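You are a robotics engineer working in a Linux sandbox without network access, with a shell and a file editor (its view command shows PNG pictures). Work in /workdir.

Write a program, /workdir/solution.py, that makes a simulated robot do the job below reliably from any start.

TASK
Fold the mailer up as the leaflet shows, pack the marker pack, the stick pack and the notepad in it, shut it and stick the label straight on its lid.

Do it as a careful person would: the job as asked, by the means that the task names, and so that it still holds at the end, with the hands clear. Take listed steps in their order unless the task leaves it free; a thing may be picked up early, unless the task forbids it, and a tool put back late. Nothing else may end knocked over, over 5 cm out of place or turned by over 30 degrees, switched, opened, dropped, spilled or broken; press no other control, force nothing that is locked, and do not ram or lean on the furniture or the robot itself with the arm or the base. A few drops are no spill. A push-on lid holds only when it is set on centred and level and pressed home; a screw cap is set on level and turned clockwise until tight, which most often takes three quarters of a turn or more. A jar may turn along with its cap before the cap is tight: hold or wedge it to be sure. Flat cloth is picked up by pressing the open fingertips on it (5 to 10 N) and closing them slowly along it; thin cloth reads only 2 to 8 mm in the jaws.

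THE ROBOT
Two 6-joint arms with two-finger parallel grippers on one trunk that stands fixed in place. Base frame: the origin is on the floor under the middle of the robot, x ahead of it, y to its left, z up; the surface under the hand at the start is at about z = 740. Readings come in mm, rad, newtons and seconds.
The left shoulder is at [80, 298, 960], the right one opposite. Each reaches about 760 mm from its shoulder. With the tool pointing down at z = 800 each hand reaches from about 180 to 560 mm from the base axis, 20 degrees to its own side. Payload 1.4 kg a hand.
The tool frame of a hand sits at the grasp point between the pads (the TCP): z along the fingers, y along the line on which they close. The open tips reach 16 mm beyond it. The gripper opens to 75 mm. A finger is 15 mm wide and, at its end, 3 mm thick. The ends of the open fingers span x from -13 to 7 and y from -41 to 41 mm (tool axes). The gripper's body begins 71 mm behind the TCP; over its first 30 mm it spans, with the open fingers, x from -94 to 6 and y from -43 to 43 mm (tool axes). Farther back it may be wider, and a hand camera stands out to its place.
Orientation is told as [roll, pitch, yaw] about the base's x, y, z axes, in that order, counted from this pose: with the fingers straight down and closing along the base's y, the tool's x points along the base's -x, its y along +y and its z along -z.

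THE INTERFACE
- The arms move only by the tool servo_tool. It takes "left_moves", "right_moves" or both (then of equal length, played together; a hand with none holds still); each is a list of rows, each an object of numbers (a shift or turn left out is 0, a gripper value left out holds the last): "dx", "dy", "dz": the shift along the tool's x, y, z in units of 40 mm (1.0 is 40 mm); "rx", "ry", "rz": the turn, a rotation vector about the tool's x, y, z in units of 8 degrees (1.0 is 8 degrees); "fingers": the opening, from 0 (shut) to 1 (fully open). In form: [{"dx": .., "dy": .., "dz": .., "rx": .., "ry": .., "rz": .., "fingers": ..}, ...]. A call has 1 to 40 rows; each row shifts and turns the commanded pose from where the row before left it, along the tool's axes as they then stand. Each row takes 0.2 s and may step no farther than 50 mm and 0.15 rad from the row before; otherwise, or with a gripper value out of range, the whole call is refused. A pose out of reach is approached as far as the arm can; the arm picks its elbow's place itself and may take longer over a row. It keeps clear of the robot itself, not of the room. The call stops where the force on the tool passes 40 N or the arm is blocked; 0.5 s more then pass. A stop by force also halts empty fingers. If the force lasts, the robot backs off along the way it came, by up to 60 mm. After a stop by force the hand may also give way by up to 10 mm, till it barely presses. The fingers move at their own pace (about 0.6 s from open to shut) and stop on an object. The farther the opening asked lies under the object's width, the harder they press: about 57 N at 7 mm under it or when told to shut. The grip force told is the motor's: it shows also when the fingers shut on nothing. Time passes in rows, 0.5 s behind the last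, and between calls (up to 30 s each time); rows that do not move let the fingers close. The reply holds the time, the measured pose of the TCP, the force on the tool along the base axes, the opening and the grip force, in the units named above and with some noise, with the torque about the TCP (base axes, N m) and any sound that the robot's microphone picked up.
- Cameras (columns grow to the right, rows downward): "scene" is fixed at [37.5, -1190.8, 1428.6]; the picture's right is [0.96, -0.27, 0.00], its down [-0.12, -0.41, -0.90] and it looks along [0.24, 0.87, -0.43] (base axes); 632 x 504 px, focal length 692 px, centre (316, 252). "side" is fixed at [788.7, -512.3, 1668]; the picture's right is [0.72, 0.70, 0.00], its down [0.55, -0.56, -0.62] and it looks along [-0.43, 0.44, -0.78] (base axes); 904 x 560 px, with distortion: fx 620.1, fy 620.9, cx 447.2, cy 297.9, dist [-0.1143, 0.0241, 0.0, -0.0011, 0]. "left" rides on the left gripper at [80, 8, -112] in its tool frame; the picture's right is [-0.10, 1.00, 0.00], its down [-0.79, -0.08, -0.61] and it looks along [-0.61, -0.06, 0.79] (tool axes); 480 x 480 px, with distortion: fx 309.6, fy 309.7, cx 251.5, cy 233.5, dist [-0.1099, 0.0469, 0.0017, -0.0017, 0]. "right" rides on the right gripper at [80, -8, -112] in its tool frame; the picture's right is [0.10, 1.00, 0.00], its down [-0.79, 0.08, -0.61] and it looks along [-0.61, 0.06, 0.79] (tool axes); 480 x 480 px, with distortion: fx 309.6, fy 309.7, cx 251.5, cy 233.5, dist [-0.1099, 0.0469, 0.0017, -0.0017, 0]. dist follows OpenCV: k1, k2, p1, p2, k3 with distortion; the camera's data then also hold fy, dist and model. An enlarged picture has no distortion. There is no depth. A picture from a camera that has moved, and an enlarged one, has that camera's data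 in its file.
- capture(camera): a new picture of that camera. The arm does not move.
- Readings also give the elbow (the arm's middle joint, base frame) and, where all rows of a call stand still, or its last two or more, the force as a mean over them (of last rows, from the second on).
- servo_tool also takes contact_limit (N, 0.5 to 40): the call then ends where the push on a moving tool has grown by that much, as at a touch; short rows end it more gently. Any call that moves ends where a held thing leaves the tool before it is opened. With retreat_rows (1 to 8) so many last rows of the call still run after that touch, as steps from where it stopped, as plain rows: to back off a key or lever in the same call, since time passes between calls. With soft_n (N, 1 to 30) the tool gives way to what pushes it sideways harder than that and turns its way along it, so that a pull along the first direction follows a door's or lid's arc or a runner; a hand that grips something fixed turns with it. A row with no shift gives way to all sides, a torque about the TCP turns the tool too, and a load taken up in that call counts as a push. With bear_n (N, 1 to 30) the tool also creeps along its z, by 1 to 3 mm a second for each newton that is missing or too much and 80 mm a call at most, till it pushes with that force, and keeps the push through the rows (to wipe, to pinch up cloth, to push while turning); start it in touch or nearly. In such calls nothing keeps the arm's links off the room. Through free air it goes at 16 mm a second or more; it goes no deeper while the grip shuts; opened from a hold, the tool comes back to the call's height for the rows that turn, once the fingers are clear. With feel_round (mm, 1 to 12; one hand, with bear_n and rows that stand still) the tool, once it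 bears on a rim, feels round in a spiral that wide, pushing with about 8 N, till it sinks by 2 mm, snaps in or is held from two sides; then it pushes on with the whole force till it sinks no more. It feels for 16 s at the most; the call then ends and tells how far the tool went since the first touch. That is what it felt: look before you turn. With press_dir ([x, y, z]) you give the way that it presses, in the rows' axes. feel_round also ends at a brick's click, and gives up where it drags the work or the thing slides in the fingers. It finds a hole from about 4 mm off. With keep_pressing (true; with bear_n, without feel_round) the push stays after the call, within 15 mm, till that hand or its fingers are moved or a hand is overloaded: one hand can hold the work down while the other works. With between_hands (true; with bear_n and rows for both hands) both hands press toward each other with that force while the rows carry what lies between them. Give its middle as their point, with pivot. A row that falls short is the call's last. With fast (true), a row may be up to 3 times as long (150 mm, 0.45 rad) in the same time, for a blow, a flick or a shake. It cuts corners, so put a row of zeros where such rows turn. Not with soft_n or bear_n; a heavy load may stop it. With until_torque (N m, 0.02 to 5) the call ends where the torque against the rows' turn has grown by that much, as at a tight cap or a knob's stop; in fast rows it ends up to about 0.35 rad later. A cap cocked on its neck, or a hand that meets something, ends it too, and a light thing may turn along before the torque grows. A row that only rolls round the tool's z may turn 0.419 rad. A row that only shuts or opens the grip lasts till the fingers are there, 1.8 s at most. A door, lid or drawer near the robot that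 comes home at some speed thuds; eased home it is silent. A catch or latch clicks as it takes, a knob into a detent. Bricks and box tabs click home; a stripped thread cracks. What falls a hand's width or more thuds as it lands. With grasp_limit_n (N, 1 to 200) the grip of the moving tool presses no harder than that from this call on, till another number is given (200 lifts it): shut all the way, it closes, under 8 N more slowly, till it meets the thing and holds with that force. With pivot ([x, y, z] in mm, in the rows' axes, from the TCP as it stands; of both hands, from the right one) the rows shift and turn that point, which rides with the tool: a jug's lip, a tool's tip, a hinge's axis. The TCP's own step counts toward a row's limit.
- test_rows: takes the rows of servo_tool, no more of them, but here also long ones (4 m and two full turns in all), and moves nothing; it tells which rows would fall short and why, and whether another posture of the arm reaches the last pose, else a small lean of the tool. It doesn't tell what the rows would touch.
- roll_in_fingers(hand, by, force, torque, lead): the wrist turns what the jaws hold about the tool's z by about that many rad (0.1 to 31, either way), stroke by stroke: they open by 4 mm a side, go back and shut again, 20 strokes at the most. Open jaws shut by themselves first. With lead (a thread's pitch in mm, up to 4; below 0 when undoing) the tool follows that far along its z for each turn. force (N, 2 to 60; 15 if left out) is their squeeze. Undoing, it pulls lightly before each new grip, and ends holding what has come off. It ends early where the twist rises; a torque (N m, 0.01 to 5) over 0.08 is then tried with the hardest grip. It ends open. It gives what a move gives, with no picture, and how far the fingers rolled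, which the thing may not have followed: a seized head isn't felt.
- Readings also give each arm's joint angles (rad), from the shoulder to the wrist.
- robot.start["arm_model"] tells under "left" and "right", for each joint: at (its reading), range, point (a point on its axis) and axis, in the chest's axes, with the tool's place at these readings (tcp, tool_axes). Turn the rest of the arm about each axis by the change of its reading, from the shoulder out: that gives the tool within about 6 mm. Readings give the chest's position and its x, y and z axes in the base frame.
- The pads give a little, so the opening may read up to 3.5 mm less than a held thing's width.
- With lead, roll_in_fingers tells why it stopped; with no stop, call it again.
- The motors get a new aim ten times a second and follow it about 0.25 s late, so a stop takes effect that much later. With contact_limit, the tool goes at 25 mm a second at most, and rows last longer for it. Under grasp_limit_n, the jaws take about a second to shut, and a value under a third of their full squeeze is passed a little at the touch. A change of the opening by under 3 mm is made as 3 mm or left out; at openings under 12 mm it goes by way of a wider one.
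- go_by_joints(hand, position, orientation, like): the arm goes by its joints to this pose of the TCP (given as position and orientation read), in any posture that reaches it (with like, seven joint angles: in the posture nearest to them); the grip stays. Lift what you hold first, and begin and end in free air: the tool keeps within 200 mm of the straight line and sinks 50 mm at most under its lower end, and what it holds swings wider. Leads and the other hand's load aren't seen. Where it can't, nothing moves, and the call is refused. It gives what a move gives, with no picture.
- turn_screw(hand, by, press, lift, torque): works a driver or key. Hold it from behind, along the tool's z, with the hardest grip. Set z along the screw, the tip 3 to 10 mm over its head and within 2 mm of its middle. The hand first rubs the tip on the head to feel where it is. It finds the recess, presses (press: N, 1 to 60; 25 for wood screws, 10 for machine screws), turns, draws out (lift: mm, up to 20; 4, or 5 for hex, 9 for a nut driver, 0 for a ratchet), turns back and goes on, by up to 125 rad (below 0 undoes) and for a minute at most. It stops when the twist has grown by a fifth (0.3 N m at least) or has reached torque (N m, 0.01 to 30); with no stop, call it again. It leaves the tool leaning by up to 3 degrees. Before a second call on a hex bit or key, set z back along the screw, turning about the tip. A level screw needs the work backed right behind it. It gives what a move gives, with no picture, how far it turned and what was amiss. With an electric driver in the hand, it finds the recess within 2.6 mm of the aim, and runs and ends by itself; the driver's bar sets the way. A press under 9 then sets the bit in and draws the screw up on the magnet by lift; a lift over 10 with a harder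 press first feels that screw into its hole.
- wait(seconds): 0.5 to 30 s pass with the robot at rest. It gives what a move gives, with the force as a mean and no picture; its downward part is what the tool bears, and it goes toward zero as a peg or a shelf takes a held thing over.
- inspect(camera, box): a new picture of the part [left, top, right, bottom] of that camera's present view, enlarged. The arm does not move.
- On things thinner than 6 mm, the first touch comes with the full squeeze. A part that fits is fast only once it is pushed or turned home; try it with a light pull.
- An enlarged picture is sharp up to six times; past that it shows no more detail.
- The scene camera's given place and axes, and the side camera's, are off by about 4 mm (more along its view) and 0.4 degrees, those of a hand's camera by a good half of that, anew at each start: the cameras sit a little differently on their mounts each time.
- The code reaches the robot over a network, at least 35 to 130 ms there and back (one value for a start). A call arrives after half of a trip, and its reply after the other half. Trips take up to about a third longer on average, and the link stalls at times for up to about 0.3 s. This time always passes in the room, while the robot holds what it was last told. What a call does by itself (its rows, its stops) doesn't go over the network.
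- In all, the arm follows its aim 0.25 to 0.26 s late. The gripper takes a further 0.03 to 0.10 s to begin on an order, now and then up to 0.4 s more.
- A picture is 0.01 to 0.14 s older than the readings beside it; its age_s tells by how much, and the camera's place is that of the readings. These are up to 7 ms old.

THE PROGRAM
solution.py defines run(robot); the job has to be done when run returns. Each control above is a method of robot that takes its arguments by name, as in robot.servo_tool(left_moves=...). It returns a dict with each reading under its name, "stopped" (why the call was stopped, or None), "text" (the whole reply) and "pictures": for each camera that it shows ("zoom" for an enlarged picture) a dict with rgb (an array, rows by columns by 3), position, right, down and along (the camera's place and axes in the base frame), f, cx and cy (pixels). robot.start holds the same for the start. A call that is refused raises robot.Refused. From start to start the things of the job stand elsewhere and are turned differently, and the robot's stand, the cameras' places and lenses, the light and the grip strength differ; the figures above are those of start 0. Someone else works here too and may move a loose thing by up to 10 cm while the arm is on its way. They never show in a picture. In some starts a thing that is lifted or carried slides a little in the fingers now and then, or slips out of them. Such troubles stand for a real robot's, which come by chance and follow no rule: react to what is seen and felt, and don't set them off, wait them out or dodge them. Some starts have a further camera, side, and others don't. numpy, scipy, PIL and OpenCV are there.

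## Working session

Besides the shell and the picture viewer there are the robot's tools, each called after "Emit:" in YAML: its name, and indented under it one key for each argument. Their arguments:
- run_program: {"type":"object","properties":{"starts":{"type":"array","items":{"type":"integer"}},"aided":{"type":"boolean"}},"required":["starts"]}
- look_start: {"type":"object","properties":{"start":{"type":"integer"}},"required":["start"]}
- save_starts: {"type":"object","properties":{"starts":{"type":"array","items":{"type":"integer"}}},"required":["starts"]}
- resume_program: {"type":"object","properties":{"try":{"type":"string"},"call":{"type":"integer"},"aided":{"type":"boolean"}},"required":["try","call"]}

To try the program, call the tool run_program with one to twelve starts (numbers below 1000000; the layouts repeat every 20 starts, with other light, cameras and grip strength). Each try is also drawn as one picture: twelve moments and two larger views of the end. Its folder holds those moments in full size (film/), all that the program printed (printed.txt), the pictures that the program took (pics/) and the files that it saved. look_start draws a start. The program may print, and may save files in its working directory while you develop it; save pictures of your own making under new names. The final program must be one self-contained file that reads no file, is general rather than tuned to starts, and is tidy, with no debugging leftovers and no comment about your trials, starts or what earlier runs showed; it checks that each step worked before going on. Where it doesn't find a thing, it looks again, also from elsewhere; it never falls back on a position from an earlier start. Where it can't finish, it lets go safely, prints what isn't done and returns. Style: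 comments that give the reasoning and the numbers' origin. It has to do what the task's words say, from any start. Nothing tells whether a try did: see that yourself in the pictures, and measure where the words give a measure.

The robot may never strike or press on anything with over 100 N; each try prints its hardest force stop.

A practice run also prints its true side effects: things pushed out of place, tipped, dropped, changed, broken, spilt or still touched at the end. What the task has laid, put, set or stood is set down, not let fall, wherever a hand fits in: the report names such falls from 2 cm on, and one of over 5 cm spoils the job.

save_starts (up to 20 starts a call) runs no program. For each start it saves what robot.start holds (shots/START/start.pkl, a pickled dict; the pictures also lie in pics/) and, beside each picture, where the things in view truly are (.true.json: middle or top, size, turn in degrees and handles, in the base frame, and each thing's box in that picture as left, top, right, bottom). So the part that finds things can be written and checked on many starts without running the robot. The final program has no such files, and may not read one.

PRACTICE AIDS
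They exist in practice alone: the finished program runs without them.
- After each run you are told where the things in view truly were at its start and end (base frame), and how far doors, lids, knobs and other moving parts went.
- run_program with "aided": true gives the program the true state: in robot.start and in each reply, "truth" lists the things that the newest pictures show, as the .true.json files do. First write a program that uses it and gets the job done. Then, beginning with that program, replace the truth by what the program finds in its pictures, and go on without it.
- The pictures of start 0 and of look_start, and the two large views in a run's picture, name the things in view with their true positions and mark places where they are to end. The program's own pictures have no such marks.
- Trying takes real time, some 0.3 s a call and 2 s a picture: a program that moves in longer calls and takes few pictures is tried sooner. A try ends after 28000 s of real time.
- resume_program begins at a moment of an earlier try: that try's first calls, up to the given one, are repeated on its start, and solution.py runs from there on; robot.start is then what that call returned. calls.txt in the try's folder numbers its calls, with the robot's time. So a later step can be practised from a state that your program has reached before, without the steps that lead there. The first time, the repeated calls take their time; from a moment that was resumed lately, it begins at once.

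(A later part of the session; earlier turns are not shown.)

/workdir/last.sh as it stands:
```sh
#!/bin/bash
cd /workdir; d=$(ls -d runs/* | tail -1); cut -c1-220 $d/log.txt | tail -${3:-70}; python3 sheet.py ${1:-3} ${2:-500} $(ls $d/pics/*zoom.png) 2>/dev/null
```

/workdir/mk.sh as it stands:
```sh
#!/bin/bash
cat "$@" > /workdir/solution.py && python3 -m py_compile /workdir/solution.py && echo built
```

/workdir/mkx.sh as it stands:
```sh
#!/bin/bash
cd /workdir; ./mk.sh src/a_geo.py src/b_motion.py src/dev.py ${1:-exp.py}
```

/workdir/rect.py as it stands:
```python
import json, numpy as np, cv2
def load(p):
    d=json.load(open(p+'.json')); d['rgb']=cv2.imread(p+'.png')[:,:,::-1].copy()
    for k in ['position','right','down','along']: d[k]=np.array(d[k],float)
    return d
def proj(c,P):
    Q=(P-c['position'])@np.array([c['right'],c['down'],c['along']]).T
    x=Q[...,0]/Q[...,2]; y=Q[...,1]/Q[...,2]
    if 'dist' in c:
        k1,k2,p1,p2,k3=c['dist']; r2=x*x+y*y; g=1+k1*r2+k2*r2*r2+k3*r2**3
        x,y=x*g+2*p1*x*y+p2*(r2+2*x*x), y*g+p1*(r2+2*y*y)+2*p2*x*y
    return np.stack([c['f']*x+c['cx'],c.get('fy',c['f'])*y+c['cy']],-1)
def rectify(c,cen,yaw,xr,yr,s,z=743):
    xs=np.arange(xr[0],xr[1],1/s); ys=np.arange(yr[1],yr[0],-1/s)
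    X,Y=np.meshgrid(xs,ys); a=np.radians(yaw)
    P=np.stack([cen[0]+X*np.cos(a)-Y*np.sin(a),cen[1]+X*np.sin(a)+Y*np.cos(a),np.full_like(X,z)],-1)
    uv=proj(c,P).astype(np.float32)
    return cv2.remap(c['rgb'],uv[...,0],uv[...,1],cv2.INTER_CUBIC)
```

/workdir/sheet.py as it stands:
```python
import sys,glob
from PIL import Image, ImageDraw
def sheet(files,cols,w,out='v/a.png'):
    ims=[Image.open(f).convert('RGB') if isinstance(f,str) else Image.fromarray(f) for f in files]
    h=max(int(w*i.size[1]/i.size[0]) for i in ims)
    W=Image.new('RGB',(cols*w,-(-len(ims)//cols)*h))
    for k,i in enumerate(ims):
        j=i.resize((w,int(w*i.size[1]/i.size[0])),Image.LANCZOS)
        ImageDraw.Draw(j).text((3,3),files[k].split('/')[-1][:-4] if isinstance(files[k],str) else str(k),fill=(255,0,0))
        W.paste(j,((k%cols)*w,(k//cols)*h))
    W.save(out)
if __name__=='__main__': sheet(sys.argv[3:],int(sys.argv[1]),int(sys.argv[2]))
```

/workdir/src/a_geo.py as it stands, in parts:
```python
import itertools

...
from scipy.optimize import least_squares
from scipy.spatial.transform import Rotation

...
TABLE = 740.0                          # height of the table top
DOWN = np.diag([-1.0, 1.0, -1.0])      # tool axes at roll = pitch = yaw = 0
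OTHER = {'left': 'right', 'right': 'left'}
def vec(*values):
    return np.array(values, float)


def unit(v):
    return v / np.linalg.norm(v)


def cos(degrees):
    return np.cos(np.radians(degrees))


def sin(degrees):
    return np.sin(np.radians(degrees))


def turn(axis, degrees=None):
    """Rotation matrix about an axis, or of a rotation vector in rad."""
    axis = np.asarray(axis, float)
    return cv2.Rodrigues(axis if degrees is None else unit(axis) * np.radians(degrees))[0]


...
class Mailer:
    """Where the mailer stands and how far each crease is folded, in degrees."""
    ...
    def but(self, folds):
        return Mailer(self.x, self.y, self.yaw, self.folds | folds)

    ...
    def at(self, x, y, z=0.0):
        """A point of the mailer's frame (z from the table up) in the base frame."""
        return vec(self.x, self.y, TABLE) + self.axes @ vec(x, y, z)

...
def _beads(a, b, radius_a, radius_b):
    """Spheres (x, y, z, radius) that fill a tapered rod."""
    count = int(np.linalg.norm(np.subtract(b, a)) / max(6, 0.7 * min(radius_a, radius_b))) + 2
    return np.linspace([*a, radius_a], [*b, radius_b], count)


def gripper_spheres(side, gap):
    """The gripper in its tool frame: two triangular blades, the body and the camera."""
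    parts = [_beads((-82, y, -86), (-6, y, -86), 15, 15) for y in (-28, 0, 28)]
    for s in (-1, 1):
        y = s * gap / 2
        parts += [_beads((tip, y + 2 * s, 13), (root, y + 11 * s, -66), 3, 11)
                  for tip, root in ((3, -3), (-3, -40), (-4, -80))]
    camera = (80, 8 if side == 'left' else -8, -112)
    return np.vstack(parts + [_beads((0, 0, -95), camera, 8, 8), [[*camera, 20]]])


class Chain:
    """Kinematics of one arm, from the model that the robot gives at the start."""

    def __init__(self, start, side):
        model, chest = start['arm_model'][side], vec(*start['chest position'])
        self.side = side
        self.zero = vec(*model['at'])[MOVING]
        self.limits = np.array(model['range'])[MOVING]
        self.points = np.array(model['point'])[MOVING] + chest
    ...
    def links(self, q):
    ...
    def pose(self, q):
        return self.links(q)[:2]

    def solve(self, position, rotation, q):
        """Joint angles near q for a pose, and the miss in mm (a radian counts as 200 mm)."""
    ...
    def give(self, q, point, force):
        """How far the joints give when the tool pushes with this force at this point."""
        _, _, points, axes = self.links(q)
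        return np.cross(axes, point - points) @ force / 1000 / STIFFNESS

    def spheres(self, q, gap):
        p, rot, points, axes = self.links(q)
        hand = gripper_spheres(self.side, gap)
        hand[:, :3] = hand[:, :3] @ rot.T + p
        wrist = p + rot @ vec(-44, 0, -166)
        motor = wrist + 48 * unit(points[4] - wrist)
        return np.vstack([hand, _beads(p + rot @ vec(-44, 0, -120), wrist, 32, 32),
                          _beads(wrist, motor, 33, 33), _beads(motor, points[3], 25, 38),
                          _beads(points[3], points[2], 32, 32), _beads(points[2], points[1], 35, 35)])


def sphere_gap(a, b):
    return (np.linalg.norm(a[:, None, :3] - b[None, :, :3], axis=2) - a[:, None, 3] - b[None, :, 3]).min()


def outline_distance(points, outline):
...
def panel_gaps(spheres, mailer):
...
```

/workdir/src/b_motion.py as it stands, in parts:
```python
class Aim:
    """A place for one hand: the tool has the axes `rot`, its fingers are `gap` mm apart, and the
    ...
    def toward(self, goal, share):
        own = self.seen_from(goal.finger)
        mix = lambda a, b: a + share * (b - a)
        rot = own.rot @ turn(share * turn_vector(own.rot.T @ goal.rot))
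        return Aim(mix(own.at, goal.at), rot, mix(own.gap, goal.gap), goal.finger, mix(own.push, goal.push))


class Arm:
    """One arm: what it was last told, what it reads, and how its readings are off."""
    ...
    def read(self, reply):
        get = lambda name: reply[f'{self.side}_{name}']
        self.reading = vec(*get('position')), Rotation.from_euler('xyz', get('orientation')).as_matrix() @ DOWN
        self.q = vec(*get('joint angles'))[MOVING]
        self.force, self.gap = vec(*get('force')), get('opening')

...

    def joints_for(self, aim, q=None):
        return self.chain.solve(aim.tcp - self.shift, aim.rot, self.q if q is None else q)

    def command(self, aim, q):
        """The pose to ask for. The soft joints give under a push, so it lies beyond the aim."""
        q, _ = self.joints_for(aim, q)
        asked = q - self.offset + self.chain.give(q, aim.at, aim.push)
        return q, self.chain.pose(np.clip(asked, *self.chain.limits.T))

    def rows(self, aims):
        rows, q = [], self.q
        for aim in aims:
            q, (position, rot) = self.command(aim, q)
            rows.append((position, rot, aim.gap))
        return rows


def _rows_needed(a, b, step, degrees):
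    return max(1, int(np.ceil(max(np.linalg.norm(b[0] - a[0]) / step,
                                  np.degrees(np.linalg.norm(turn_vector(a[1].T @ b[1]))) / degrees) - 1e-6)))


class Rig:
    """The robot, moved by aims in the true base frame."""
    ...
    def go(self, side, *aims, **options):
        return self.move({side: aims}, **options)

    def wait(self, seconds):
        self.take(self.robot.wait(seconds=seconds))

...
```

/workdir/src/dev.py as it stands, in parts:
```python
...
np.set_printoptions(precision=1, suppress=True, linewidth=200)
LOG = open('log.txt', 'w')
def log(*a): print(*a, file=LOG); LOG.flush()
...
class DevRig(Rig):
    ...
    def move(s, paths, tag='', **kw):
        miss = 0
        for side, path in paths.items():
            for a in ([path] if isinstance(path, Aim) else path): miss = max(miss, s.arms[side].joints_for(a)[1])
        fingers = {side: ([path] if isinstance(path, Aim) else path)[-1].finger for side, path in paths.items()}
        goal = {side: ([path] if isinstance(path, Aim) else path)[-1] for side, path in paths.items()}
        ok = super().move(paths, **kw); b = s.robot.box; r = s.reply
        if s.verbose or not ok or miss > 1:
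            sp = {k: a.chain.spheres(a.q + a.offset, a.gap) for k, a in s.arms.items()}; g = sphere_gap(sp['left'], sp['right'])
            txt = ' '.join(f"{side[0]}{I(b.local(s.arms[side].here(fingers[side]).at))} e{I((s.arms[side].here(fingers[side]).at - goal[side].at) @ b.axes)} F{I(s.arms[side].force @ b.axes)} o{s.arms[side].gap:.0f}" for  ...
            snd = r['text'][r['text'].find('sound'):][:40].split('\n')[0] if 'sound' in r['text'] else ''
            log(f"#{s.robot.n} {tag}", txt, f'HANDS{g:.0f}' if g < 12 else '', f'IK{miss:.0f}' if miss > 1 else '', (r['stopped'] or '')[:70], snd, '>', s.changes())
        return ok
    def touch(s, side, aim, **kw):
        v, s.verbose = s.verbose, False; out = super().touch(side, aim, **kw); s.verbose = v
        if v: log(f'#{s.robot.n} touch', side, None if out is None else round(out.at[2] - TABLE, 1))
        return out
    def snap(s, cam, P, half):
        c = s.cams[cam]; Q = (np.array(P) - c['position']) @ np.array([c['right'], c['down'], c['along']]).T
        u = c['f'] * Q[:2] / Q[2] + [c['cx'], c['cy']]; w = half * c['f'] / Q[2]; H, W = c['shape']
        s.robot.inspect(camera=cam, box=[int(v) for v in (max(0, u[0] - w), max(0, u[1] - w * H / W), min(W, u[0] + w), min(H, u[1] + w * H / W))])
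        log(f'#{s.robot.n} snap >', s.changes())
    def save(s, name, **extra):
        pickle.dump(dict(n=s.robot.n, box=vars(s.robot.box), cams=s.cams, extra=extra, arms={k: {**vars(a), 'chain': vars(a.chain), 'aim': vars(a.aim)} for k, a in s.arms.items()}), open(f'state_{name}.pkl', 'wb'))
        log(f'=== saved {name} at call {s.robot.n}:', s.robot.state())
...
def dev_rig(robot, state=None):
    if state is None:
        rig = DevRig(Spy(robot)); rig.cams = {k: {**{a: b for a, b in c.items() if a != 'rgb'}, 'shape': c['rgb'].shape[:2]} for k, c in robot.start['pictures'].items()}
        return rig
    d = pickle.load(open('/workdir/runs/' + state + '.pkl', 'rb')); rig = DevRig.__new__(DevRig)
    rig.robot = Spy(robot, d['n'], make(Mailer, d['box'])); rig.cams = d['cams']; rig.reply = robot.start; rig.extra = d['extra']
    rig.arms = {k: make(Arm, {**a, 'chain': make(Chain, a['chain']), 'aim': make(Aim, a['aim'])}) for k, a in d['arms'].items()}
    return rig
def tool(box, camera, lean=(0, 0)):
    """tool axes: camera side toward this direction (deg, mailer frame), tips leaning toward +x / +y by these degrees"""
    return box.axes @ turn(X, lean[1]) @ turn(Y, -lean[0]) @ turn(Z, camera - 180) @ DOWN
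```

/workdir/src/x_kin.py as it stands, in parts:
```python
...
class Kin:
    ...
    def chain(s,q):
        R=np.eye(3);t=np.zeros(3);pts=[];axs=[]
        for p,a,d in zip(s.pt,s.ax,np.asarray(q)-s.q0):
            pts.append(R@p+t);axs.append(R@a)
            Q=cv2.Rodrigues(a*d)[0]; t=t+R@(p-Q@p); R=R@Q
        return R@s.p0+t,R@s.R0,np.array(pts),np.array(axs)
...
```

Emit:
run_program:
  starts: [19]
  aided: true

```text
start 19: the program ran to its end; ended at 10 s after 14 calls; force stops 0; side effects: none; picture: runs/021_start19/film.png
truly, at the start (base frame, mm): mailer middle [441.0, 41.0, 741.0], turned -94.0 degrees; marker pack middle [404.0, 420.0, 750.0], turned 45.0 degrees; mailer inside top [445.0, 41.0, 743.0], turned -94.0 degrees; stick pack middle [544.0, 448.0, 750.0], turned 0.0 degrees; notepad middle [583.0, 337.0, 749.0], turned 23.0 degrees; label middle [503.0, -336.0, 815.0], turned -74.0 degrees; mailer right front ear middle [337.0, -81.0, 741.0], turned to -0.0 degrees (shut 90.0, open 0.0); mailer front wall middle [345.0, 48.0, 741.0], turned to 0.0 degrees (shut 90.0, open 0.0); mailer right outer wall middle [432.0, -95.0, 741.0], turned to 0.0 degrees (shut 90.0, open 0.0); mailer right wall top middle [429.0, -131.0, 741.0], turned to 0.0 degrees (shut 90.0, open 0.0); mailer right inner wall middle [427.0, -166.0, 741.0], turned to 0.0 degrees (shut 90.0, open 0.0); mailer left front ear middle [355.0, 176.0, 741.0], turned to -0.0 degrees (shut 90.0, open 0.0); mailer right back ear middle [527.0, -94.0, 741.0], turned to 0.0 degrees (shut 90.0, open 0.0); mailer back wall middle [538.0, 34.0, 741.0], turned to -0.0 degrees (shut 90.0, open 0.0); mailer left outer wall middle [451.0, 177.0, 741.0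], turned to 0.0 degrees (shut 90.0, open 0.0); mailer left wall top middle [453.0, 212.0, 741.0], turned to 0.0 degrees (shut 90.0, open 0.0)
truly, at the end (base frame, mm): mailer middle [441.0, 41.0, 741.0], turned -94.0 degrees; marker pack middle [404.0, 420.0, 750.0], turned 45.0 degrees; mailer inside top [445.0, 41.0, 743.0], turned -94.0 degrees; stick pack middle [544.0, 448.0, 750.0], turned 0.0 degrees; notepad middle [583.0, 337.0, 749.0], turned 23.0 degrees; label middle [503.0, -336.0, 815.0], turned -74.0 degrees; mailer front wall middle [345.0, 48.0, 741.0], turned to 0.0 degrees (shut 90.0, open 0.0); mailer back wall middle [538.0, 34.0, 741.0], turned to -0.0 degrees (shut 90.0, open 0.0); mailer right outer wall middle [432.0, -95.0, 741.0], turned to 0.0 degrees (shut 90.0, open 0.0); mailer right back ear middle [527.0, -94.0, 741.0], turned to 0.0 degrees (shut 90.0, open 0.0); mailer right front ear middle [337.0, -81.0, 741.0], turned to -0.0 degrees (shut 90.0, open 0.0); mailer right wall top middle [429.0, -131.0, 741.0], turned to 0.0 degrees (shut 90.0, open 0.0); mailer left front ear middle [355.0, 176.0, 741.0], turned to -0.0 degrees (shut 90.0, open 0.0); mailer lid middle [632.0, 27.0, 741.0], turned to -0.0 degrees (shut 90.0, open 0.0); mailer left back ear middle [545.0, 163.0, 741.0], turned to 0.0 degrees (shut 90.0, open 0.0); mailer right lid wing middle [625.0, -89.0, 741.0], turned to 0.0 degrees (shut 90.0, open 0.0)
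truly, parts that move: mailer right front ear turns from 90 (shut) to 0 (open) degrees: -0 at the start, -0 to -0 on the way, -0 at the end; mailer front wall turns from 90 (shut) to 0 (open) degrees: 0 at the start, 0 to 0 on the way, 0 at the end; mailer right outer wall turns from 90 (shut) to 0 (open) degrees: 0 at the start, 0 to 0 on the way, 0 at the end; mailer right wall top turns from 90 (shut) to 0 (open) degrees: 0 at the start, 0 to 0 on the way, 0 at the end; mailer right inner wall turns from 90 (shut) to 0 (open) degrees: 0 at the start, 0 to 0 on the way, 0 at the end; mailer left front ear turns from 90 (shut) to 0 (open) degrees: -0 at the start, -0 to -0 on the way, -0 at the end; mailer right back ear turns from 90 (shut) to 0 (open) degrees: 0 at the start, 0 to 0 on the way, 0 at the end; mailer back wall turns from 90 (shut) to 0 (open) degrees: -0 at the start, -0 to -0 on the way, -0 at the end
```

```bash
cd /workdir && d=$(ls -d runs/* | tail -1); cat $d/log.txt | cut -c1-400 | grep -v "^right_\|^chest\|^left_[mfog]"; python3 sheet.py 2 700 $d/pics/*zoom.png
```

```text
#1  l(-250,-162,177) e(-2,-3,2) F(-1,0,1) o75     > at=(441,41,-94,0)
#2  r(28,35,21) e(3,0,1) F(3,-4,2) o0     > 
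#3  l(-100,-141,61) e(0,-3,1) F(-1,-1,2) o75     > 
25 -138 40 gap 23 every row is in reach
0 -138 40 gap 33 every row is in reach
-25 -138 20 gap 42 every row is in reach
25 -170 20 gap 55 every row is in reach
-25 -100 40 gap 4 left hand would fall short: row 6, 7, 8 (row 6: the arm would meet the other arm; short by 4.0 mm and 0.0 rad; no clear posture reaches the last pose from here; it does with the tool turned by [0.175, -0.192, 0.017] rad about the base axes)
-60 -40 40 gap -22 left hand would fall short: row 5, 6, 7, 8 (row 5: the arm would meet the other arm; short by 3.0 mm and 0.0 rad; no clear posture reaches the last pose from here; it does with the tool turned by [-0.192, -0.175, -0.017] rad about the base axes)
-60 0 20 gap -26 left hand would fall short: row 6, 7, 8 (row 6: the arm would meet the other arm; short by 17.0 mm and 0.0 rad; no clear posture reaches the last pose from here; it does with the tool turned by [-0.035, -0.524, 0.0] rad about the base axes)
-90 0 20 gap -22 left hand would fall short: row 7, 8 (row 7: the arm would meet the other arm; short by 15.0 mm and 0.0 rad; no clear posture reaches the last pose from here; it does with the tool turned by [-0.017, -0.262, 0.0] rad about the base axes)
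#4  l(27,-136,41) e(2,2,1) F(-2,-3,2) o75     > 
clock: 9.9
left_position: [339.2, 20.6, 800.9]
left_joint angles: [0.89, 0.668, 0.0, 1.667, 0.71, 1.637, -0.77]
left_elbow: [174.9, 157.0, 1167.0]
left joints allow a turn about the tool's z of: [1.222, 0.0]
the left forearm leant on something, up to 10 N
#5 snap > 
#6 snap > 
```

View /workdir/v/a.png

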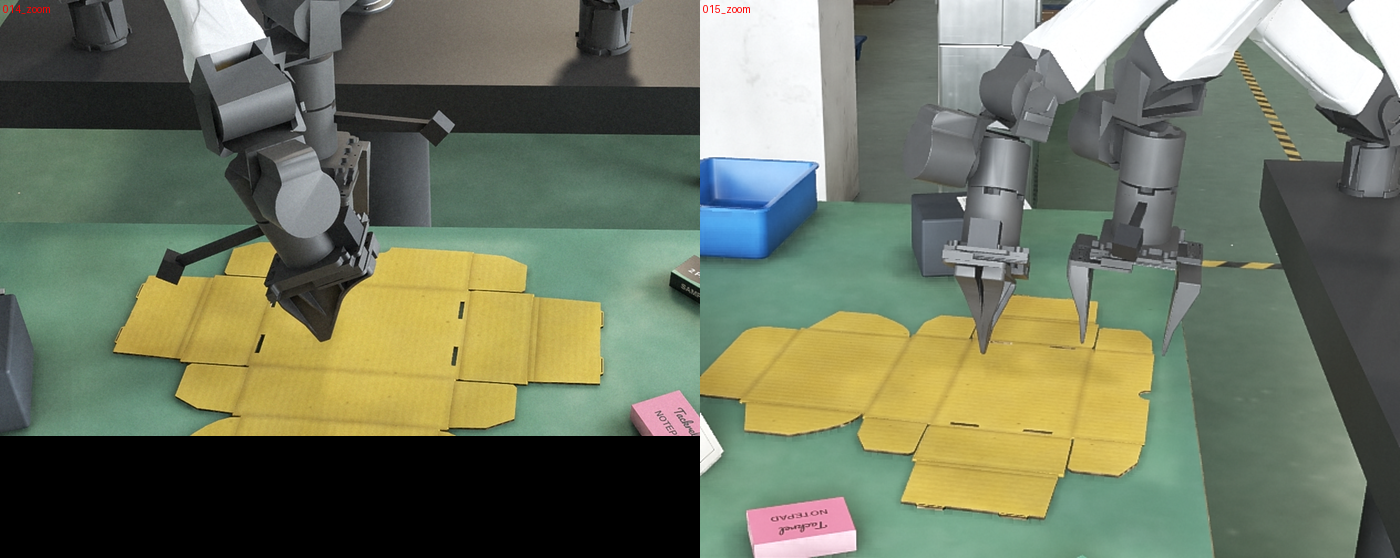

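```bash
cd /workdir && cat > off.py <<'EOF'
import pickle,sys,os
os.makedirs('/tmp/o',exist_ok=True)
for f in ('a_geo','b_motion'): exec(open(f'/workdir/src/{f}.py').read())
exec(open('/workdir/src/dev.py').read().replace("open('log.txt', 'w')","sys.stdout"))
START=pickle.load(open('/workdir/shots/19/start.pkl','rb'))
EOF
cat > t1.py <<'EOF'
from off import *
from rect import load,proj
m=Mailer(441,41,-94); l=Arm(START,'left'); r=Arm(START,'right')
ql,_=l.joints_for(Aim(m.at(27,-136,41),tool(m,180,(0,6)),75,-1)); qr,_=r.joints_for(Aim(m.at(28,35,21),tool(m,0,(-28,0))))
a=l.chain.spheres(ql,75); b=r.chain.spheres(qr,0)
D=np.linalg.norm(a[:,None,:3]-b[None,:,:3],axis=2)-a[:,None,3]-b[None,:,3]; i,j=np.unravel_index(D.argmin(),D.shape); print(D.min(),a[i],b[j],len(a),i,j)
ims=[]
for f in('014','015'):
    c=load(f'runs/021_start19/pics/{f}_zoom'); im=c['rgb'][:,:,::-1].copy()
    for s,col in((a,(0,0,255)),(b,(255,128,0))):
        for p in s[::2]:
            u=proj(c,p[:3]); d=(p[:3]-c['position'])@c['along']; cv2.circle(im,(int(u[0]),int(u[1])),int(p[3]*c['f']/d),col,1)
    ims.append(cv2.resize(im,(int(im.shape[1]*640/im.shape[0]),640)))
cv2.imwrite('v/a.png',np.hstack(ims))
EOF
python3 t1.py
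```

```text
22.779838667285006 [ 331.9  -38.2 1004.9   31.5] [ 387.   -89.8 1046.6   32. ] 185 156 164
```

View /workdir/v/a.png

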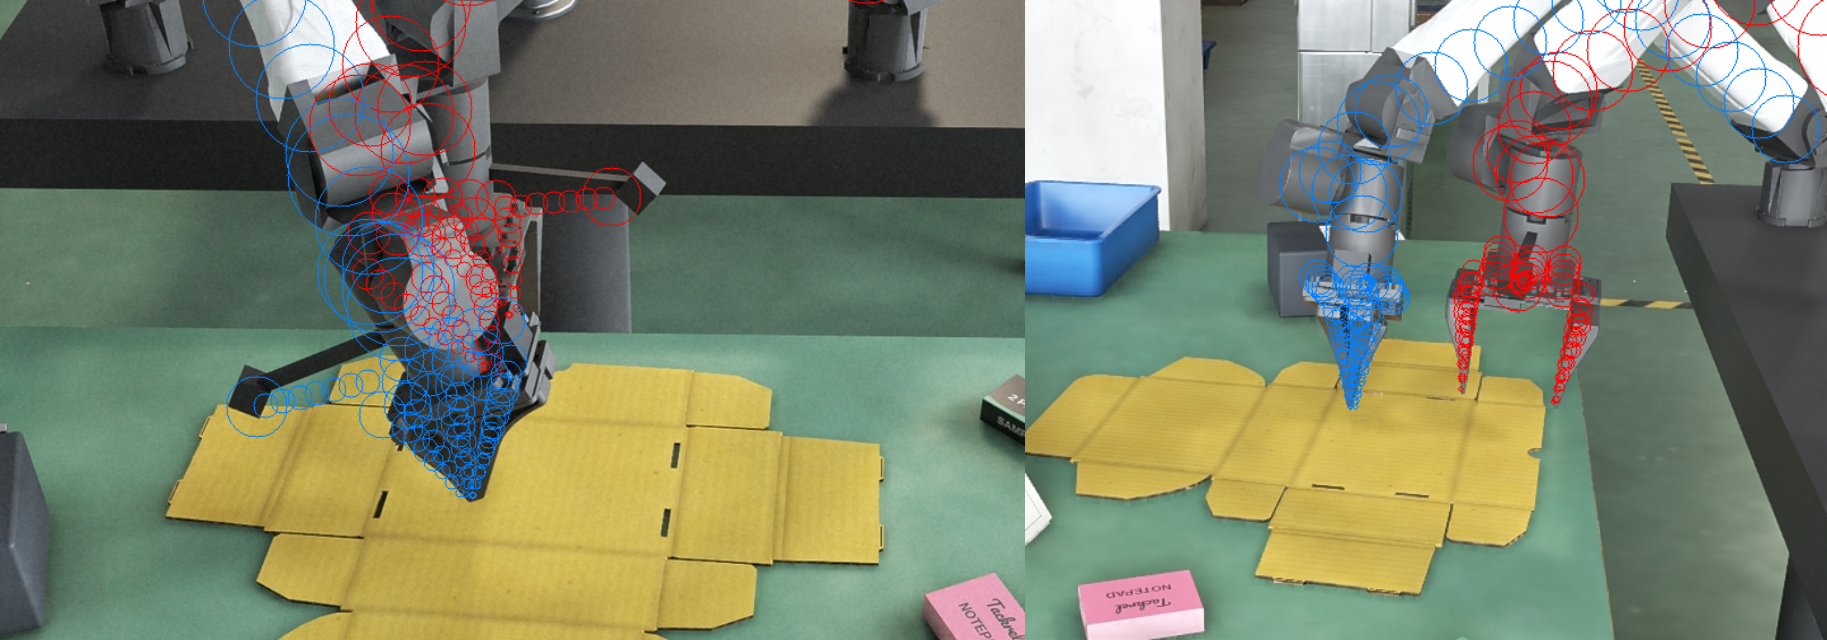

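```bash
cd /workdir && python3 - <<'EOF'
s=open('src/a_geo.py').read()
a=s.index('def gripper_spheres'); b=s.index('class Chain')
s=s[:a]+'''@functools.cache
def gripper_spheres(side, gap):
    """The gripper in its tool frame: two triangular blades, the body and the camera."""
    parts = [_beads((-82, y, -86), (-6, y, -86), 15, 15) for y in (-30, 0, 30)]
    for s in (-1, 1):
        y = s * gap / 2
        parts += [_beads((tip, y + 2 * s, 13), (root, y + 13 * s, -68), 3, 13)
                  for tip, root in ((3, -5), (-3, -42), (-4, -80))]
    camera = (92, 8 if side == 'left' else -8, -123)
    return np.vstack(parts + [_beads((-14, 0, -135), camera, 8, 8), [[*camera, 20]]])


'''+s[b:]
a=s.index('    def spheres'); b=s.index('def sphere_gap')
s=s[:a]+'''    def spheres(self, q, gap):
        """The whole arm as spheres: gripper, roll motor, wrist motor and bracket, both links."""
        p, rot, points, axes = self.links(q)
        hand = gripper_spheres(self.side, 5 * int(np.ceil(max(gap, 0) / 5))).copy()
        hand[:, :3] = hand[:, :3] @ rot.T + p
        wrist = p + rot @ vec(-44, 0, -166)
        outward = unit(points[4] - wrist)
        # The forearm is cranked: it starts 60 mm beside the elbow and is 245 mm long.
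        crank = points[3] + turn(axes[2], 13.8) @ unit(points[2] - points[3]) * 245
        return np.vstack([hand, _beads(p + rot @ vec(-44, 0, -120), wrist, 32, 32),
                          _beads(wrist, wrist + 55 * outward, 35, 37), _beads(wrist + 35 * outward, points[3], 36, 45),
                          _beads(points[3], crank, 38, 38), _beads(points[2], points[1], 38, 38)])


'''+s[b:]
s=s.replace('import itertools','import functools\nimport itertools').replace("from scipy.spatial.transform","from scipy.spatial.distance import cdist\nfrom scipy.spatial.transform")
s=s.replace("(np.linalg.norm(a[:, None, :3] - b[None, :, :3], axis=2) - a[:, None, 3] - b[None, :, 3]).min()","(cdist(a[:, :3], b[:, :3]) - a[:, None, 3] - b[None, :, 3]).min()")
open('src/a_geo.py','w').write(s)

s=open('src/b_motion.py').read()
a=s.index('    def joints_for'); b=s.index('    def command')
s=s[:a]+'''    def joints_for(self, aim, q=None):
        if q is None:       # a half-bent arm that points at the aim
            base = self.chain.points[0]
            q = np.radians([0, 35, 100, 45, 90, 0])
            q[0] = np.arctan2(aim.at[1] - base[1], aim.at[0] - base[0]) * self.chain.axes[0, 2]
        return self.chain.solve(aim.tcp - self.shift, aim.rot, q)

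    def room(self, aims):
        """Spheres of all that the arm fills at these aims, as it stands and as it is told to
        stand (the robot keeps the told poses apart); None if an aim is out of reach."""
        spheres, q = [], None
        for aim in aims:
            q, miss = self.joints_for(aim, q)
            asked = q + self.chain.give(q, aim.at, aim.push)
            if miss > 1 or (np.abs(asked - self.chain.limits.mean(1)) > np.ptp(self.chain.limits, axis=1) / 2 - 0.05).any():
                return None
            spheres += [self.chain.spheres(pose, aim.gap) for pose in ([q, asked] if aim.push.any() else [q])]
        return spheres

    def spheres(self):
        return self.chain.spheres(self.q + self.offset, self.gap)

'''+s[b:]
a=s.index('    def rows(self'); b=s.index('def _rows_needed')
s=s[:a].rstrip()+'\n\n\n'+s[b:]
s=s.replace('''    def wait(self''','''    def swing(self, side, aim):
        """Aims that lead to this one by turning the joints evenly, so all of them are in reach."""
        arm = self.arms[side]
        q0, q1 = arm.joints_for(arm.aim, arm.q)[0], arm.joints_for(aim)[0]
        aims = []
        for share in np.linspace(0, 1, int(np.abs(q1 - q0).max() / 0.35) + 2)[1:-1]:
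            position, rot = arm.chain.pose(q0 + share * (q1 - q0))
            even = arm.aim.toward(aim, share)
            aims.append(Aim(even.tcp + 16 * rot[:, 2], rot, even.gap))
        return aims + [aim]

    def wait(self''')
open('src/b_motion.py','w').write(s)
EOF
cat >> src/dev.py <<'EOF'
def best_hold(rig, side, box, spots, work, states=(), push=-26 * Z, show=3):
    arm = rig.arms[side]; room = rig.arms[OTHER[side]].room(work); assert room is not None, 'work out of reach'
    room = np.vstack(room); out = []
    for spot in spots:
        for lean, way in [(0, 0)] + [(l, w) for l in (20, 35, 48) for w in range(0, 360, 45)]:
            for camera in range(0, 360, 45):
                rot = box.axes @ turn(vec(sin(way), -cos(way), 0), lean) @ turn(Z, camera - 180) @ DOWN
                aim = Aim(box.at(*spot, 3), rot, push=push); own = arm.room([aim])
                if own is None: continue
                high = own[0][own[0][:, 2] - own[0][:, 3] > -1e9][np.linalg.norm(own[0][:, :3] - aim.at, axis=1) > 50]
                gap = min(min(sphere_gap(o, room) for o in own), 2 * ((high[:, 2] - high[:, 3]).min() - TABLE), *[2 * min(panel_gaps(high, s).values()) for s in states])
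                out.append((min(gap, 45) - lean / 10, gap, spot, lean, way, camera, aim))
    out.sort(key=lambda o: -o[0])
    for o in out[:show]: log('hold', round(o[1]), *o[2:6])
    return out[0][-1]
EOF
cat > t1.py <<'EOF'
from off import *
class RB: start=START
rig=Rig(RB)
for m in (Mailer(441,41,-94),Mailer(400,0,-90)):
  ax=m.axes;z0=0;Rl=tool(m,180,(0,6))
  def arc(a,r=64,P=0,t=0,gap=75,x=-25):
        return Aim(m.at(x,-64.5-r*cos(a),z0+r*sin(a)),Rl,gap,-1,ax@vec(0,P*cos(a)+t*sin(a),-P*sin(a)+t*cos(a)))
  t=time.time()
  best_hold(rig,'right',m,[(-5,35),(10,35)],[arc(0,P=15,t=-6),arc(30,P=13,t=4),arc(48,P=10,t=4)],push=ax@vec(0,-9,-26)); print(time.time()-t)
  best_hold(rig,'right',m,[(10,35),(50,35)],[arc(a,50,t=4,x=-65,gap=25) for a in (30,90,130,172)])
EOF
python3 t1.py
```

```text
hold 22 (10, 35) 48 180 270
hold 10 (-5, 35) 48 180 270
hold 7 (10, 35) 48 180 315
3.083247423171997
hold 47 (50, 35) 48 180 315
hold 41 (50, 35) 35 180 270
hold 35 (50, 35) 48 135 270
hold 23 (10, 35) 48 180 270
hold 18 (-5, 35) 35 225 180
hold 18 (10, 35) 35 225 180
2.5861852169036865
hold 47 (50, 35) 48 180 315
hold 41 (50, 35) 35 180 270
hold 35 (50, 35) 48 135 270
```

```bash
cd /workdir && cat > exp.py <<'EOF'
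def run(robot):
    rig=dev_rig(robot); T=rig.robot.box; L,R='left','right'
    m=T.but({}); ax=m.axes; z0=0
    rig.go(L,Aim([300,300,915],DOWN,75))
    Rl=tool(m,180,(0,6))
    def arc(a,r=64,P=0,t=0,gap=75,x=-25):
        return Aim(m.at(x,-64.5-r*cos(a),z0+r*sin(a)),Rl,gap,-1,ax@vec(0,P*cos(a)+t*sin(a),-P*sin(a)+t*cos(a)))
    H=best_hold(rig,R,m,[(22,30)],[arc(0,P=15,t=-6),arc(30,P=13,t=4),arc(48,P=10,t=4)],push=ax@vec(0,-9,-26),show=1).but(push=0*Z)
    rig.go(R,*rig.swing(R,H.but(60*Z))); H=rig.touch(R,H.but(2*Z),force=8).but(-Z); rig.go(R,H.but(push=-26*Z))
    A=arc(0,74).but(40*Z); rig.go(L,*rig.swing(L,A))
    z0=rig.touch(L,A.but(-39*Z),force=7).at[2]-TABLE
    rig.go(L,arc(0,P=8,t=-7),step=8)
    rig.move({L:arc(0,P=15,t=-6),R:H.but(push=ax@vec(0,-10,-26))},step=10)
    rig.go(L,arc(0,P=14),arc(15,P=14,t=4),step=10)
    rig.move({L:[arc(30,P=13,t=4),arc(48,P=10,t=4)],R:[H.but(push=ax@vec(0,-10,-26)),H.but(push=ax@vec(0,-7,-26))]},step=10)
    rig.snap('scene',m.at(0,-30,60),220)
    rig.move({L:[arc(40,70),arc(15,80)],R:H.but(push=-26*Z)},step=20)
    rig.save('a',H=vars(H),z0=z0)
    if T.folds['front']<10: return
    m=T.but({}); x=-70
    rig.go(L,arc(0,85,x=x).but(8*Z),step=20)
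    a0=T.folds['front']
    rig.go(L,arc(a0-6,66,x=x),arc(a0-6,62,P=5,x=x),step=10)
    rig.go(L,*[arc(a,60,P=P,t=4,x=x,gap=50) for a,P in((30,6),(45,4),(60,1))],step=10)
    rig.go(L,*[arc(a,50,t=4,x=x,gap=25) for a in(70,85,100,120)],step=15)
    rig.go(L,*[arc(a,50,t=4,x=x,gap=25) for a in(140,160,172)],step=15)
    rig.snap('side',m.at(0,-30,60),220)
    for hold in (0,5,20,60):
        if hold: rig.go(L,*[arc(a,50,t=4,x=x,gap=25) for a in(90,105,120,140,160,172)],step=20)
        for k in range(1+hold//31): hold and rig.wait(min(hold,30))
        rig.go(L,*[arc(a,50,x=x,gap=25) for a in(150,120,90,65)],step=25,tag=f'held {hold}')
    rig.snap('side',m.at(0,-30,60),220)
    rig.save('b',H=vars(H),z0=z0)
EOF
python3 - <<'EOF'
s=open('/workdir/src/dev.py').read()
s=s.replace("snd = r['text'][r['text'].find('sound'):][:40].split('\\n')[0] if 'sound' in r['text'] else ''",
"snd = ' | '.join(l[:90] for l in r['text'].split('\\n') if not l.startswith(('left_', 'right_', 'chest', 'clock', 'left joints', 'right joints')))")
s=s.replace("(r['stopped'] or '')[:70], snd","snd")
s=s.replace("if s.verbose or not ok or miss > 1:","if s.verbose or not ok or miss > 1 or 'leant' in r['text']:")
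open('/workdir/src/dev.py','w').write(s)
EOF
./mkx.sh
```

```text
built
```

Emit:
run_program:
  starts: [19]
  aided: true

```text
start 19: the program ran to its end; ended at 132 s after 36 calls; force stops 0; side effects: wj mailer is still touched; wj mailer front is still touched; picture: runs/022_start19/film.png
truly, at the start (base frame, mm): mailer middle [441.0, 41.0, 741.0], turned -94.0 degrees; marker pack middle [404.0, 420.0, 750.0], turned 45.0 degrees; mailer inside top [445.0, 41.0, 743.0], turned -94.0 degrees; stick pack middle [544.0, 448.0, 750.0], turned 0.0 degrees; notepad middle [583.0, 337.0, 749.0], turned 23.0 degrees; label middle [503.0, -336.0, 815.0], turned -74.0 degrees; mailer right front ear middle [337.0, -81.0, 741.0], turned to -0.0 degrees (shut 90.0, open 0.0); mailer front wall middle [345.0, 48.0, 741.0], turned to 0.0 degrees (shut 90.0, open 0.0); mailer right outer wall middle [432.0, -95.0, 741.0], turned to 0.0 degrees (shut 90.0, open 0.0); mailer right wall top middle [429.0, -131.0, 741.0], turned to 0.0 degrees (shut 90.0, open 0.0); mailer right inner wall middle [427.0, -166.0, 741.0], turned to 0.0 degrees (shut 90.0, open 0.0); mailer left front ear middle [355.0, 176.0, 741.0], turned to -0.0 degrees (shut 90.0, open 0.0); mailer right back ear middle [527.0, -94.0, 741.0], turned to 0.0 degrees (shut 90.0, open 0.0); mailer back wall middle [538.0, 34.0, 741.0], turned to -0.0 degrees (shut 90.0, open 0.0); mailer left outer wall middle [451.0, 177.0, 741.0], turned to 0.0 degrees (shut 90.0, open 0.0); mailer left wall top middle [453.0, 212.0, 741.0], turned to 0.0 degrees (shut 90.0, open 0.0)
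truly, at the end (base frame, mm): mailer middle [451.0, 40.0, 741.0], turned -97.0 degrees; marker pack middle [404.0, 420.0, 750.0], turned 45.0 degrees; mailer inside top [455.0, 39.0, 743.0], turned -97.0 degrees; stick pack middle [544.0, 448.0, 750.0], turned 0.0 degrees; notepad middle [583.0, 337.0, 749.0], turned 23.0 degrees; label middle [503.0, -336.0, 815.0], turned -74.0 degrees; mailer left front ear middle [379.0, 170.0, 770.0], turned to -44.5 degrees (shut 90.0, open 0.0); mailer back wall middle [547.0, 27.0, 742.0], turned to 0.0 degrees (shut 90.0, open 0.0); mailer front wall middle [384.0, 48.0, 774.0], turned to 82.9 degrees (shut 90.0, open 0.0); mailer right outer wall middle [433.0, -95.0, 741.0], turned to 0.0 degrees (shut 90.0, open 0.0); mailer left outer wall middle [468.0, 174.0, 742.0], turned to 0.0 degrees (shut 90.0, open 0.0); mailer right back ear middle [529.0, -100.0, 742.0], turned to 0.1 degrees (shut 90.0, open 0.0); mailer left wall top middle [473.0, 210.0, 742.0], turned to 0.0 degrees (shut 90.0, open 0.0); mailer right wall top middle [429.0, -131.0, 742.0], turned to 0.0 degrees (shut 90.0, open 0.0); mailer right front ear middle [348.0, -69.0, 770.0], turned to -44.5 degrees (shut 90.0, open 0.0); mailer left inner wall middle [478.0, 245.0, 742.0], turned to -0.0 degrees (shut 90.0, open 0.0)
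truly, parts that move: mailer right front ear turns from 90 (shut) to 0 (open) degrees: -0 at the start, -77.8 to -0 on the way, -44.5 at the end; mailer front wall turns from 90 (shut) to 0 (open) degrees: 0 at the start, 0 to 160.9 on the way, 82.9 at the end; mailer right outer wall turns from 90 (shut) to 0 (open) degrees: 0 at the start, 0 to 0.1 on the way, 0 at the end; mailer right wall top turns from 90 (shut) to 0 (open) degrees: 0 at the start, 0 to 0 on the way, 0 at the end; mailer right inner wall turns from 90 (shut) to 0 (open) degrees: 0 at the start, 0 to 0 on the way, -0 at the end; mailer left front ear turns from 90 (shut) to 0 (open) degrees: -0 at the start, -77.8 to -0 on the way, -44.5 at the end; mailer right back ear turns from 90 (shut) to 0 (open) degrees: 0 at the start, 0 to 0.1 on the way, 0.1 at the end; mailer back wall turns from 90 (shut) to 0 (open) degrees: -0 at the start, -0 to -0 on the way, 0 at the end
```

```bash
cd /workdir && ./last.sh 3 500 90
```

```text
#1  l(-250,-162,176) e(-2,-3,1) F(-1,-1,0) o75    > at=(441,41,-94,0)
hold 25 (22, 30) 48 180 270
#2  r(26,28,59) e(4,-2,-4) F(2,-4,1) o0    > 
#7 touch right 9.1
#8  r(25,27,2) e(2,-3,-6) F(-3,0,20) o0    > at=(441,42,-94,0)
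#9  l(-24,-141,42) e(0,-3,2) F(-2,-3,1) o75    > 
#12 touch left 1.9
#13  l(-24,-124,2) e(1,5,0) F(-3,-10,4) o75    > at=(442,41,-94,0)
#14  l(-25,-122,3) e(0,7,1) F(5,-9,4) o75 r(23,22,1) e(1,-7,-8) F(-4,11,22) o0    > 
#15  l(-25,-120,16) e(-1,10,-2) F(-1,-12,-4) o75    > at=(445,40,-95,0) front=11
#16  l(-18,-80,48) e(6,32,-1) F(0,1,-1) o75 r(23,21,0) e(2,-6,-8) F(0,3,25) o0    > front=13
#17 snap > 
#18  l(-27,-147,23) e(-4,-1,0) F(2,3,-1) o75 r(24,23,1) e(3,-3,-7) F(1,-1,25) o0    > 
=== saved a at call 18: [445,40,-95] front=13
#19  l(-74,-152,10) e(-4,-2,0) F(2,3,-2) o75    > 
#20  l(-69,-123,11) e(1,3,2) F(-1,-7,2) o75    > 
#21  l(-68,-96,56) e(-1,6,2) F(-2,-8,-1) o50    > at=(450,39,-97,0) front=58
#22  l(-70,-48,48) e(-1,0,3) F(-3,-7,5) o25    > at=(451,39,-97,0) front=108
#23  l(-71,-32,23) e(-2,-8,14) F(3,-3,29) o25    > front=144 frontE+=-18 frontE-=-18
#24 snap > front=145 frontE+=-19 frontE-=-19
#25 held 0 l(-68,-98,47) e(-1,-4,0) F(1,3,-1) o25    > front=73 frontE+=-9 frontE-=-9
#26  l(-67,-24,24) e(3,0,15) F(4,-3,29) o25    > front=149 frontE+=-31 frontE-=-31
#28 held 5 l(-69,-92,46) e(-1,3,-1) F(1,4,-1) o25    > front=82 frontE+=-42 frontE-=-42
#29  l(-66,-17,19) e(4,6,10) F(1,-2,19) o25    > front=160 frontE+=-76 frontE-=-76
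#31 held 20 l(-69,-91,49) e(-1,3,1) F(1,4,0) o25    > front=83 frontE+=-44 frontE-=-44
#32  l(-67,-18,19) e(2,5,10) F(1,-3,19) o25    > front=161 frontE+=-76 frontE-=-76
#35 held 60 l(-69,-91,48) e(-3,3,1) F(1,4,0) o25    > at=(451,40,-97,0) front=83 frontE+=-44 frontE-=-44
#36 snap > 
=== saved b at call 36: [451,40,-97] front=83 frontE+=-44 frontE-=-44
```

```bash
cd /workdir && cat > exp.py <<'EOF'
def run(robot):
    rig=dev_rig(robot,'022_start19/state_b'); T=rig.robot.box; L,R='left','right'
    m=T.but({}); ax=m.axes; l=rig.arms[L]
    rig.go(L,l.aim.but(gap=75)); rig.go(L,l.aim.but(50*Z)); rig.wait(5); rig.go(L,l.aim.but(5*Z))
    rig.snap('side',m.at(0,-30,60),220)
    # left front ear from -44 to +160 with the shut fingers
    Rl=tool(m,225,(0,15))
    def ear(a,r=45): return Aim(m.at(-100.5-r*cos(a),-64.5+r*sin(a),28),Rl)
    rig.go(L,*rig.swing(L,ear(-70).but(70*Z))); rig.go(L,ear(-70))
    for top in (60,100,130,160,185):
        rig.go(L,*[ear(a) for a in range(-10 if top>60 else -60,top+1,15)],ear(top),step=20,tag=f'to {top}')
        if top==160: rig.snap('side',m.at(-60,-30,60),120)
        rig.go(L,*[ear(a) for a in range(top,-21,-15)],step=25,tag='back')
    rig.snap('side',m.at(0,-30,60),220)
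EOF
./mkx.sh
```

```text
built
```

Emit:
resume_program:
  try: "022_start19"
  call: 36
  aided: true

```text
start 19: the program ran to its end; ended at 172 s after 19 calls; force stops 0; side effects: wj mailer is still touched; wj mailer left front ear is still touched; picture: runs/023_start19/film.png
truly, at the start (base frame, mm): mailer middle [441.0, 41.0, 741.0], turned -94.0 degrees; marker pack middle [404.0, 420.0, 750.0], turned 45.0 degrees; mailer inside top [445.0, 41.0, 743.0], turned -94.0 degrees; stick pack middle [544.0, 448.0, 750.0], turned 0.0 degrees; notepad middle [583.0, 337.0, 749.0], turned 23.0 degrees; label middle [503.0, -336.0, 815.0], turned -74.0 degrees; mailer right front ear middle [337.0, -81.0, 741.0], turned to -0.0 degrees (shut 90.0, open 0.0); mailer front wall middle [345.0, 48.0, 741.0], turned to 0.0 degrees (shut 90.0, open 0.0); mailer right outer wall middle [432.0, -95.0, 741.0], turned to 0.0 degrees (shut 90.0, open 0.0); mailer right wall top middle [429.0, -131.0, 741.0], turned to 0.0 degrees (shut 90.0, open 0.0); mailer right inner wall middle [427.0, -166.0, 741.0], turned to 0.0 degrees (shut 90.0, open 0.0); mailer left front ear middle [355.0, 176.0, 741.0], turned to -0.0 degrees (shut 90.0, open 0.0); mailer right back ear middle [527.0, -94.0, 741.0], turned to 0.0 degrees (shut 90.0, open 0.0); mailer back wall middle [538.0, 34.0, 741.0], turned to -0.0 degrees (shut 90.0, open 0.0); mailer left outer wall middle [451.0, 177.0, 741.0], turned to 0.0 degrees (shut 90.0, open 0.0); mailer left wall top middle [453.0, 212.0, 741.0], turned to 0.0 degrees (shut 90.0, open 0.0)
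truly, at the end (base frame, mm): mailer middle [454.0, 38.0, 741.0], turned -98.0 degrees; marker pack middle [404.0, 420.0, 750.0], turned 45.0 degrees; mailer inside top [458.0, 37.0, 743.0], turned -98.0 degrees; stick pack middle [544.0, 448.0, 750.0], turned 0.0 degrees; notepad middle [583.0, 337.0, 749.0], turned 23.0 degrees; label middle [503.0, -336.0, 815.0], turned -74.0 degrees; mailer left front ear middle [410.0, 174.0, 773.0], turned to -4.0 degrees (shut 90.0, open 0.0); mailer back wall middle [549.0, 24.0, 742.0], turned to 0.0 degrees (shut 90.0, open 0.0); mailer front wall middle [394.0, 46.0, 774.0], turned to 96.9 degrees (shut 90.0, open 0.0); mailer left outer wall middle [473.0, 172.0, 741.0], turned to -0.0 degrees (shut 90.0, open 0.0); mailer left wall top middle [478.0, 208.0, 742.0], turned to 0.9 degrees (shut 90.0, open 0.0); mailer right outer wall middle [434.0, -97.0, 742.0], turned to 0.7 degrees (shut 90.0, open 0.0); mailer left inner wall middle [483.0, 243.0, 742.0], turned to -0.1 degrees (shut 90.0, open 0.0); mailer right back ear middle [529.0, -103.0, 742.0], turned to 1.1 degrees (shut 90.0, open 0.0); mailer right front ear middle [357.0, -70.0, 775.0], turned to -44.1 degrees (shut 90.0, open 0.0); mailer right wall top middle [429.0, -132.0, 742.0], turned to 0.0 degrees (shut 90.0, open 0.0)
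truly, parts that move: mailer right front ear turns from 90 (shut) to 0 (open) degrees: -0 at the start, -77.8 to -0 on the way, -44.1 at the end; mailer front wall turns from 90 (shut) to 0 (open) degrees: 0 at the start, 0 to 160.9 on the way, 96.9 at the end; mailer right outer wall turns from 90 (shut) to 0 (open) degrees: 0 at the start, 0 to 0.7 on the way, 0.7 at the end; mailer right wall top turns from 90 (shut) to 0 (open) degrees: 0 at the start, 0 to 0 on the way, 0 at the end; mailer right inner wall turns from 90 (shut) to 0 (open) degrees: 0 at the start, 0 to 0 on the way, -0 at the end; mailer left front ear turns from 90 (shut) to 0 (open) degrees: -0 at the start, -77.8 to 4.9 on the way, -4 at the end; mailer right back ear turns from 90 (shut) to 0 (open) degrees: 0 at the start, 0 to 1.1 on the way, 1.1 at the end; mailer back wall turns from 90 (shut) to 0 (open) degrees: -0 at the start, -0 to -0 on the way, 0 at the end
```

```bash
cd /workdir && ./last.sh 3 500 90
```

```text
#37  l(-68,-92,49) e(-2,2,2) F(-1,-4,1) o75    > at=(451,40,-97,0) front=83 frontE+=-44 frontE-=-44
#38  l(-67,-88,95) e(0,6,-2) F(1,1,-1) o75    > 
#40  l(-68,-92,100) e(-1,2,-2) F(0,1,-3) o75    > 
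#41 snap > 
#42  l(-117,-110,97) e(-1,-3,-1) F(1,3,0) o0    > 
#43  l(-118,-113,30) e(-2,-6,2) F(0,0,1) o0    > 
#44 to 60 l(-134,-49,28) e(-11,-23,0) F(-4,-10,4) o0    > front=123 frontE-=5 outer-=-2 top-=2
#45 back l(-145,-80,28) e(-1,-4,0) F(1,3,-2) o0    > front=98 frontE-=-8 outer-=0 top-=1
#46 to 100 l(-105,-45,28) e(-12,-22,0) F(-4,-7,3) o0    > at=(452,39,-98,0) front=134 backE+=1 outer+=1 frontE-=0
#47 back l(-143,-87,26) e(-1,-4,-2) F(1,3,-3) o0    > front=97 frontE-=-7
#48 to 130 l(-82,-43,30) e(-10,-11,2) F(-2,-2,3) o0    > front=136 frontE-=-6
#49 back l(-144,-87,27) e(-2,-3,-1) F(1,4,-1) o0    > front=97
#50 to 160 l(-65,-58,26) e(-6,-6,-2) F(2,2,0) o0    > at=(453,38,-98,0) front=117 frontE-=-5
#51 snap > 
#52 back l(-143,-88,28) e(0,-3,0) F(1,3,-2) o0    > front=97
#53 to 185 l(-60,-74,28) e(-4,-1,0) F(2,5,-1) o0    > at=(454,38,-98,0) front=103 frontE-=-4
#54 back l(-145,-80,28) e(0,-2,0) F(0,3,-1) o0    > front=97
#55 snap > 
```

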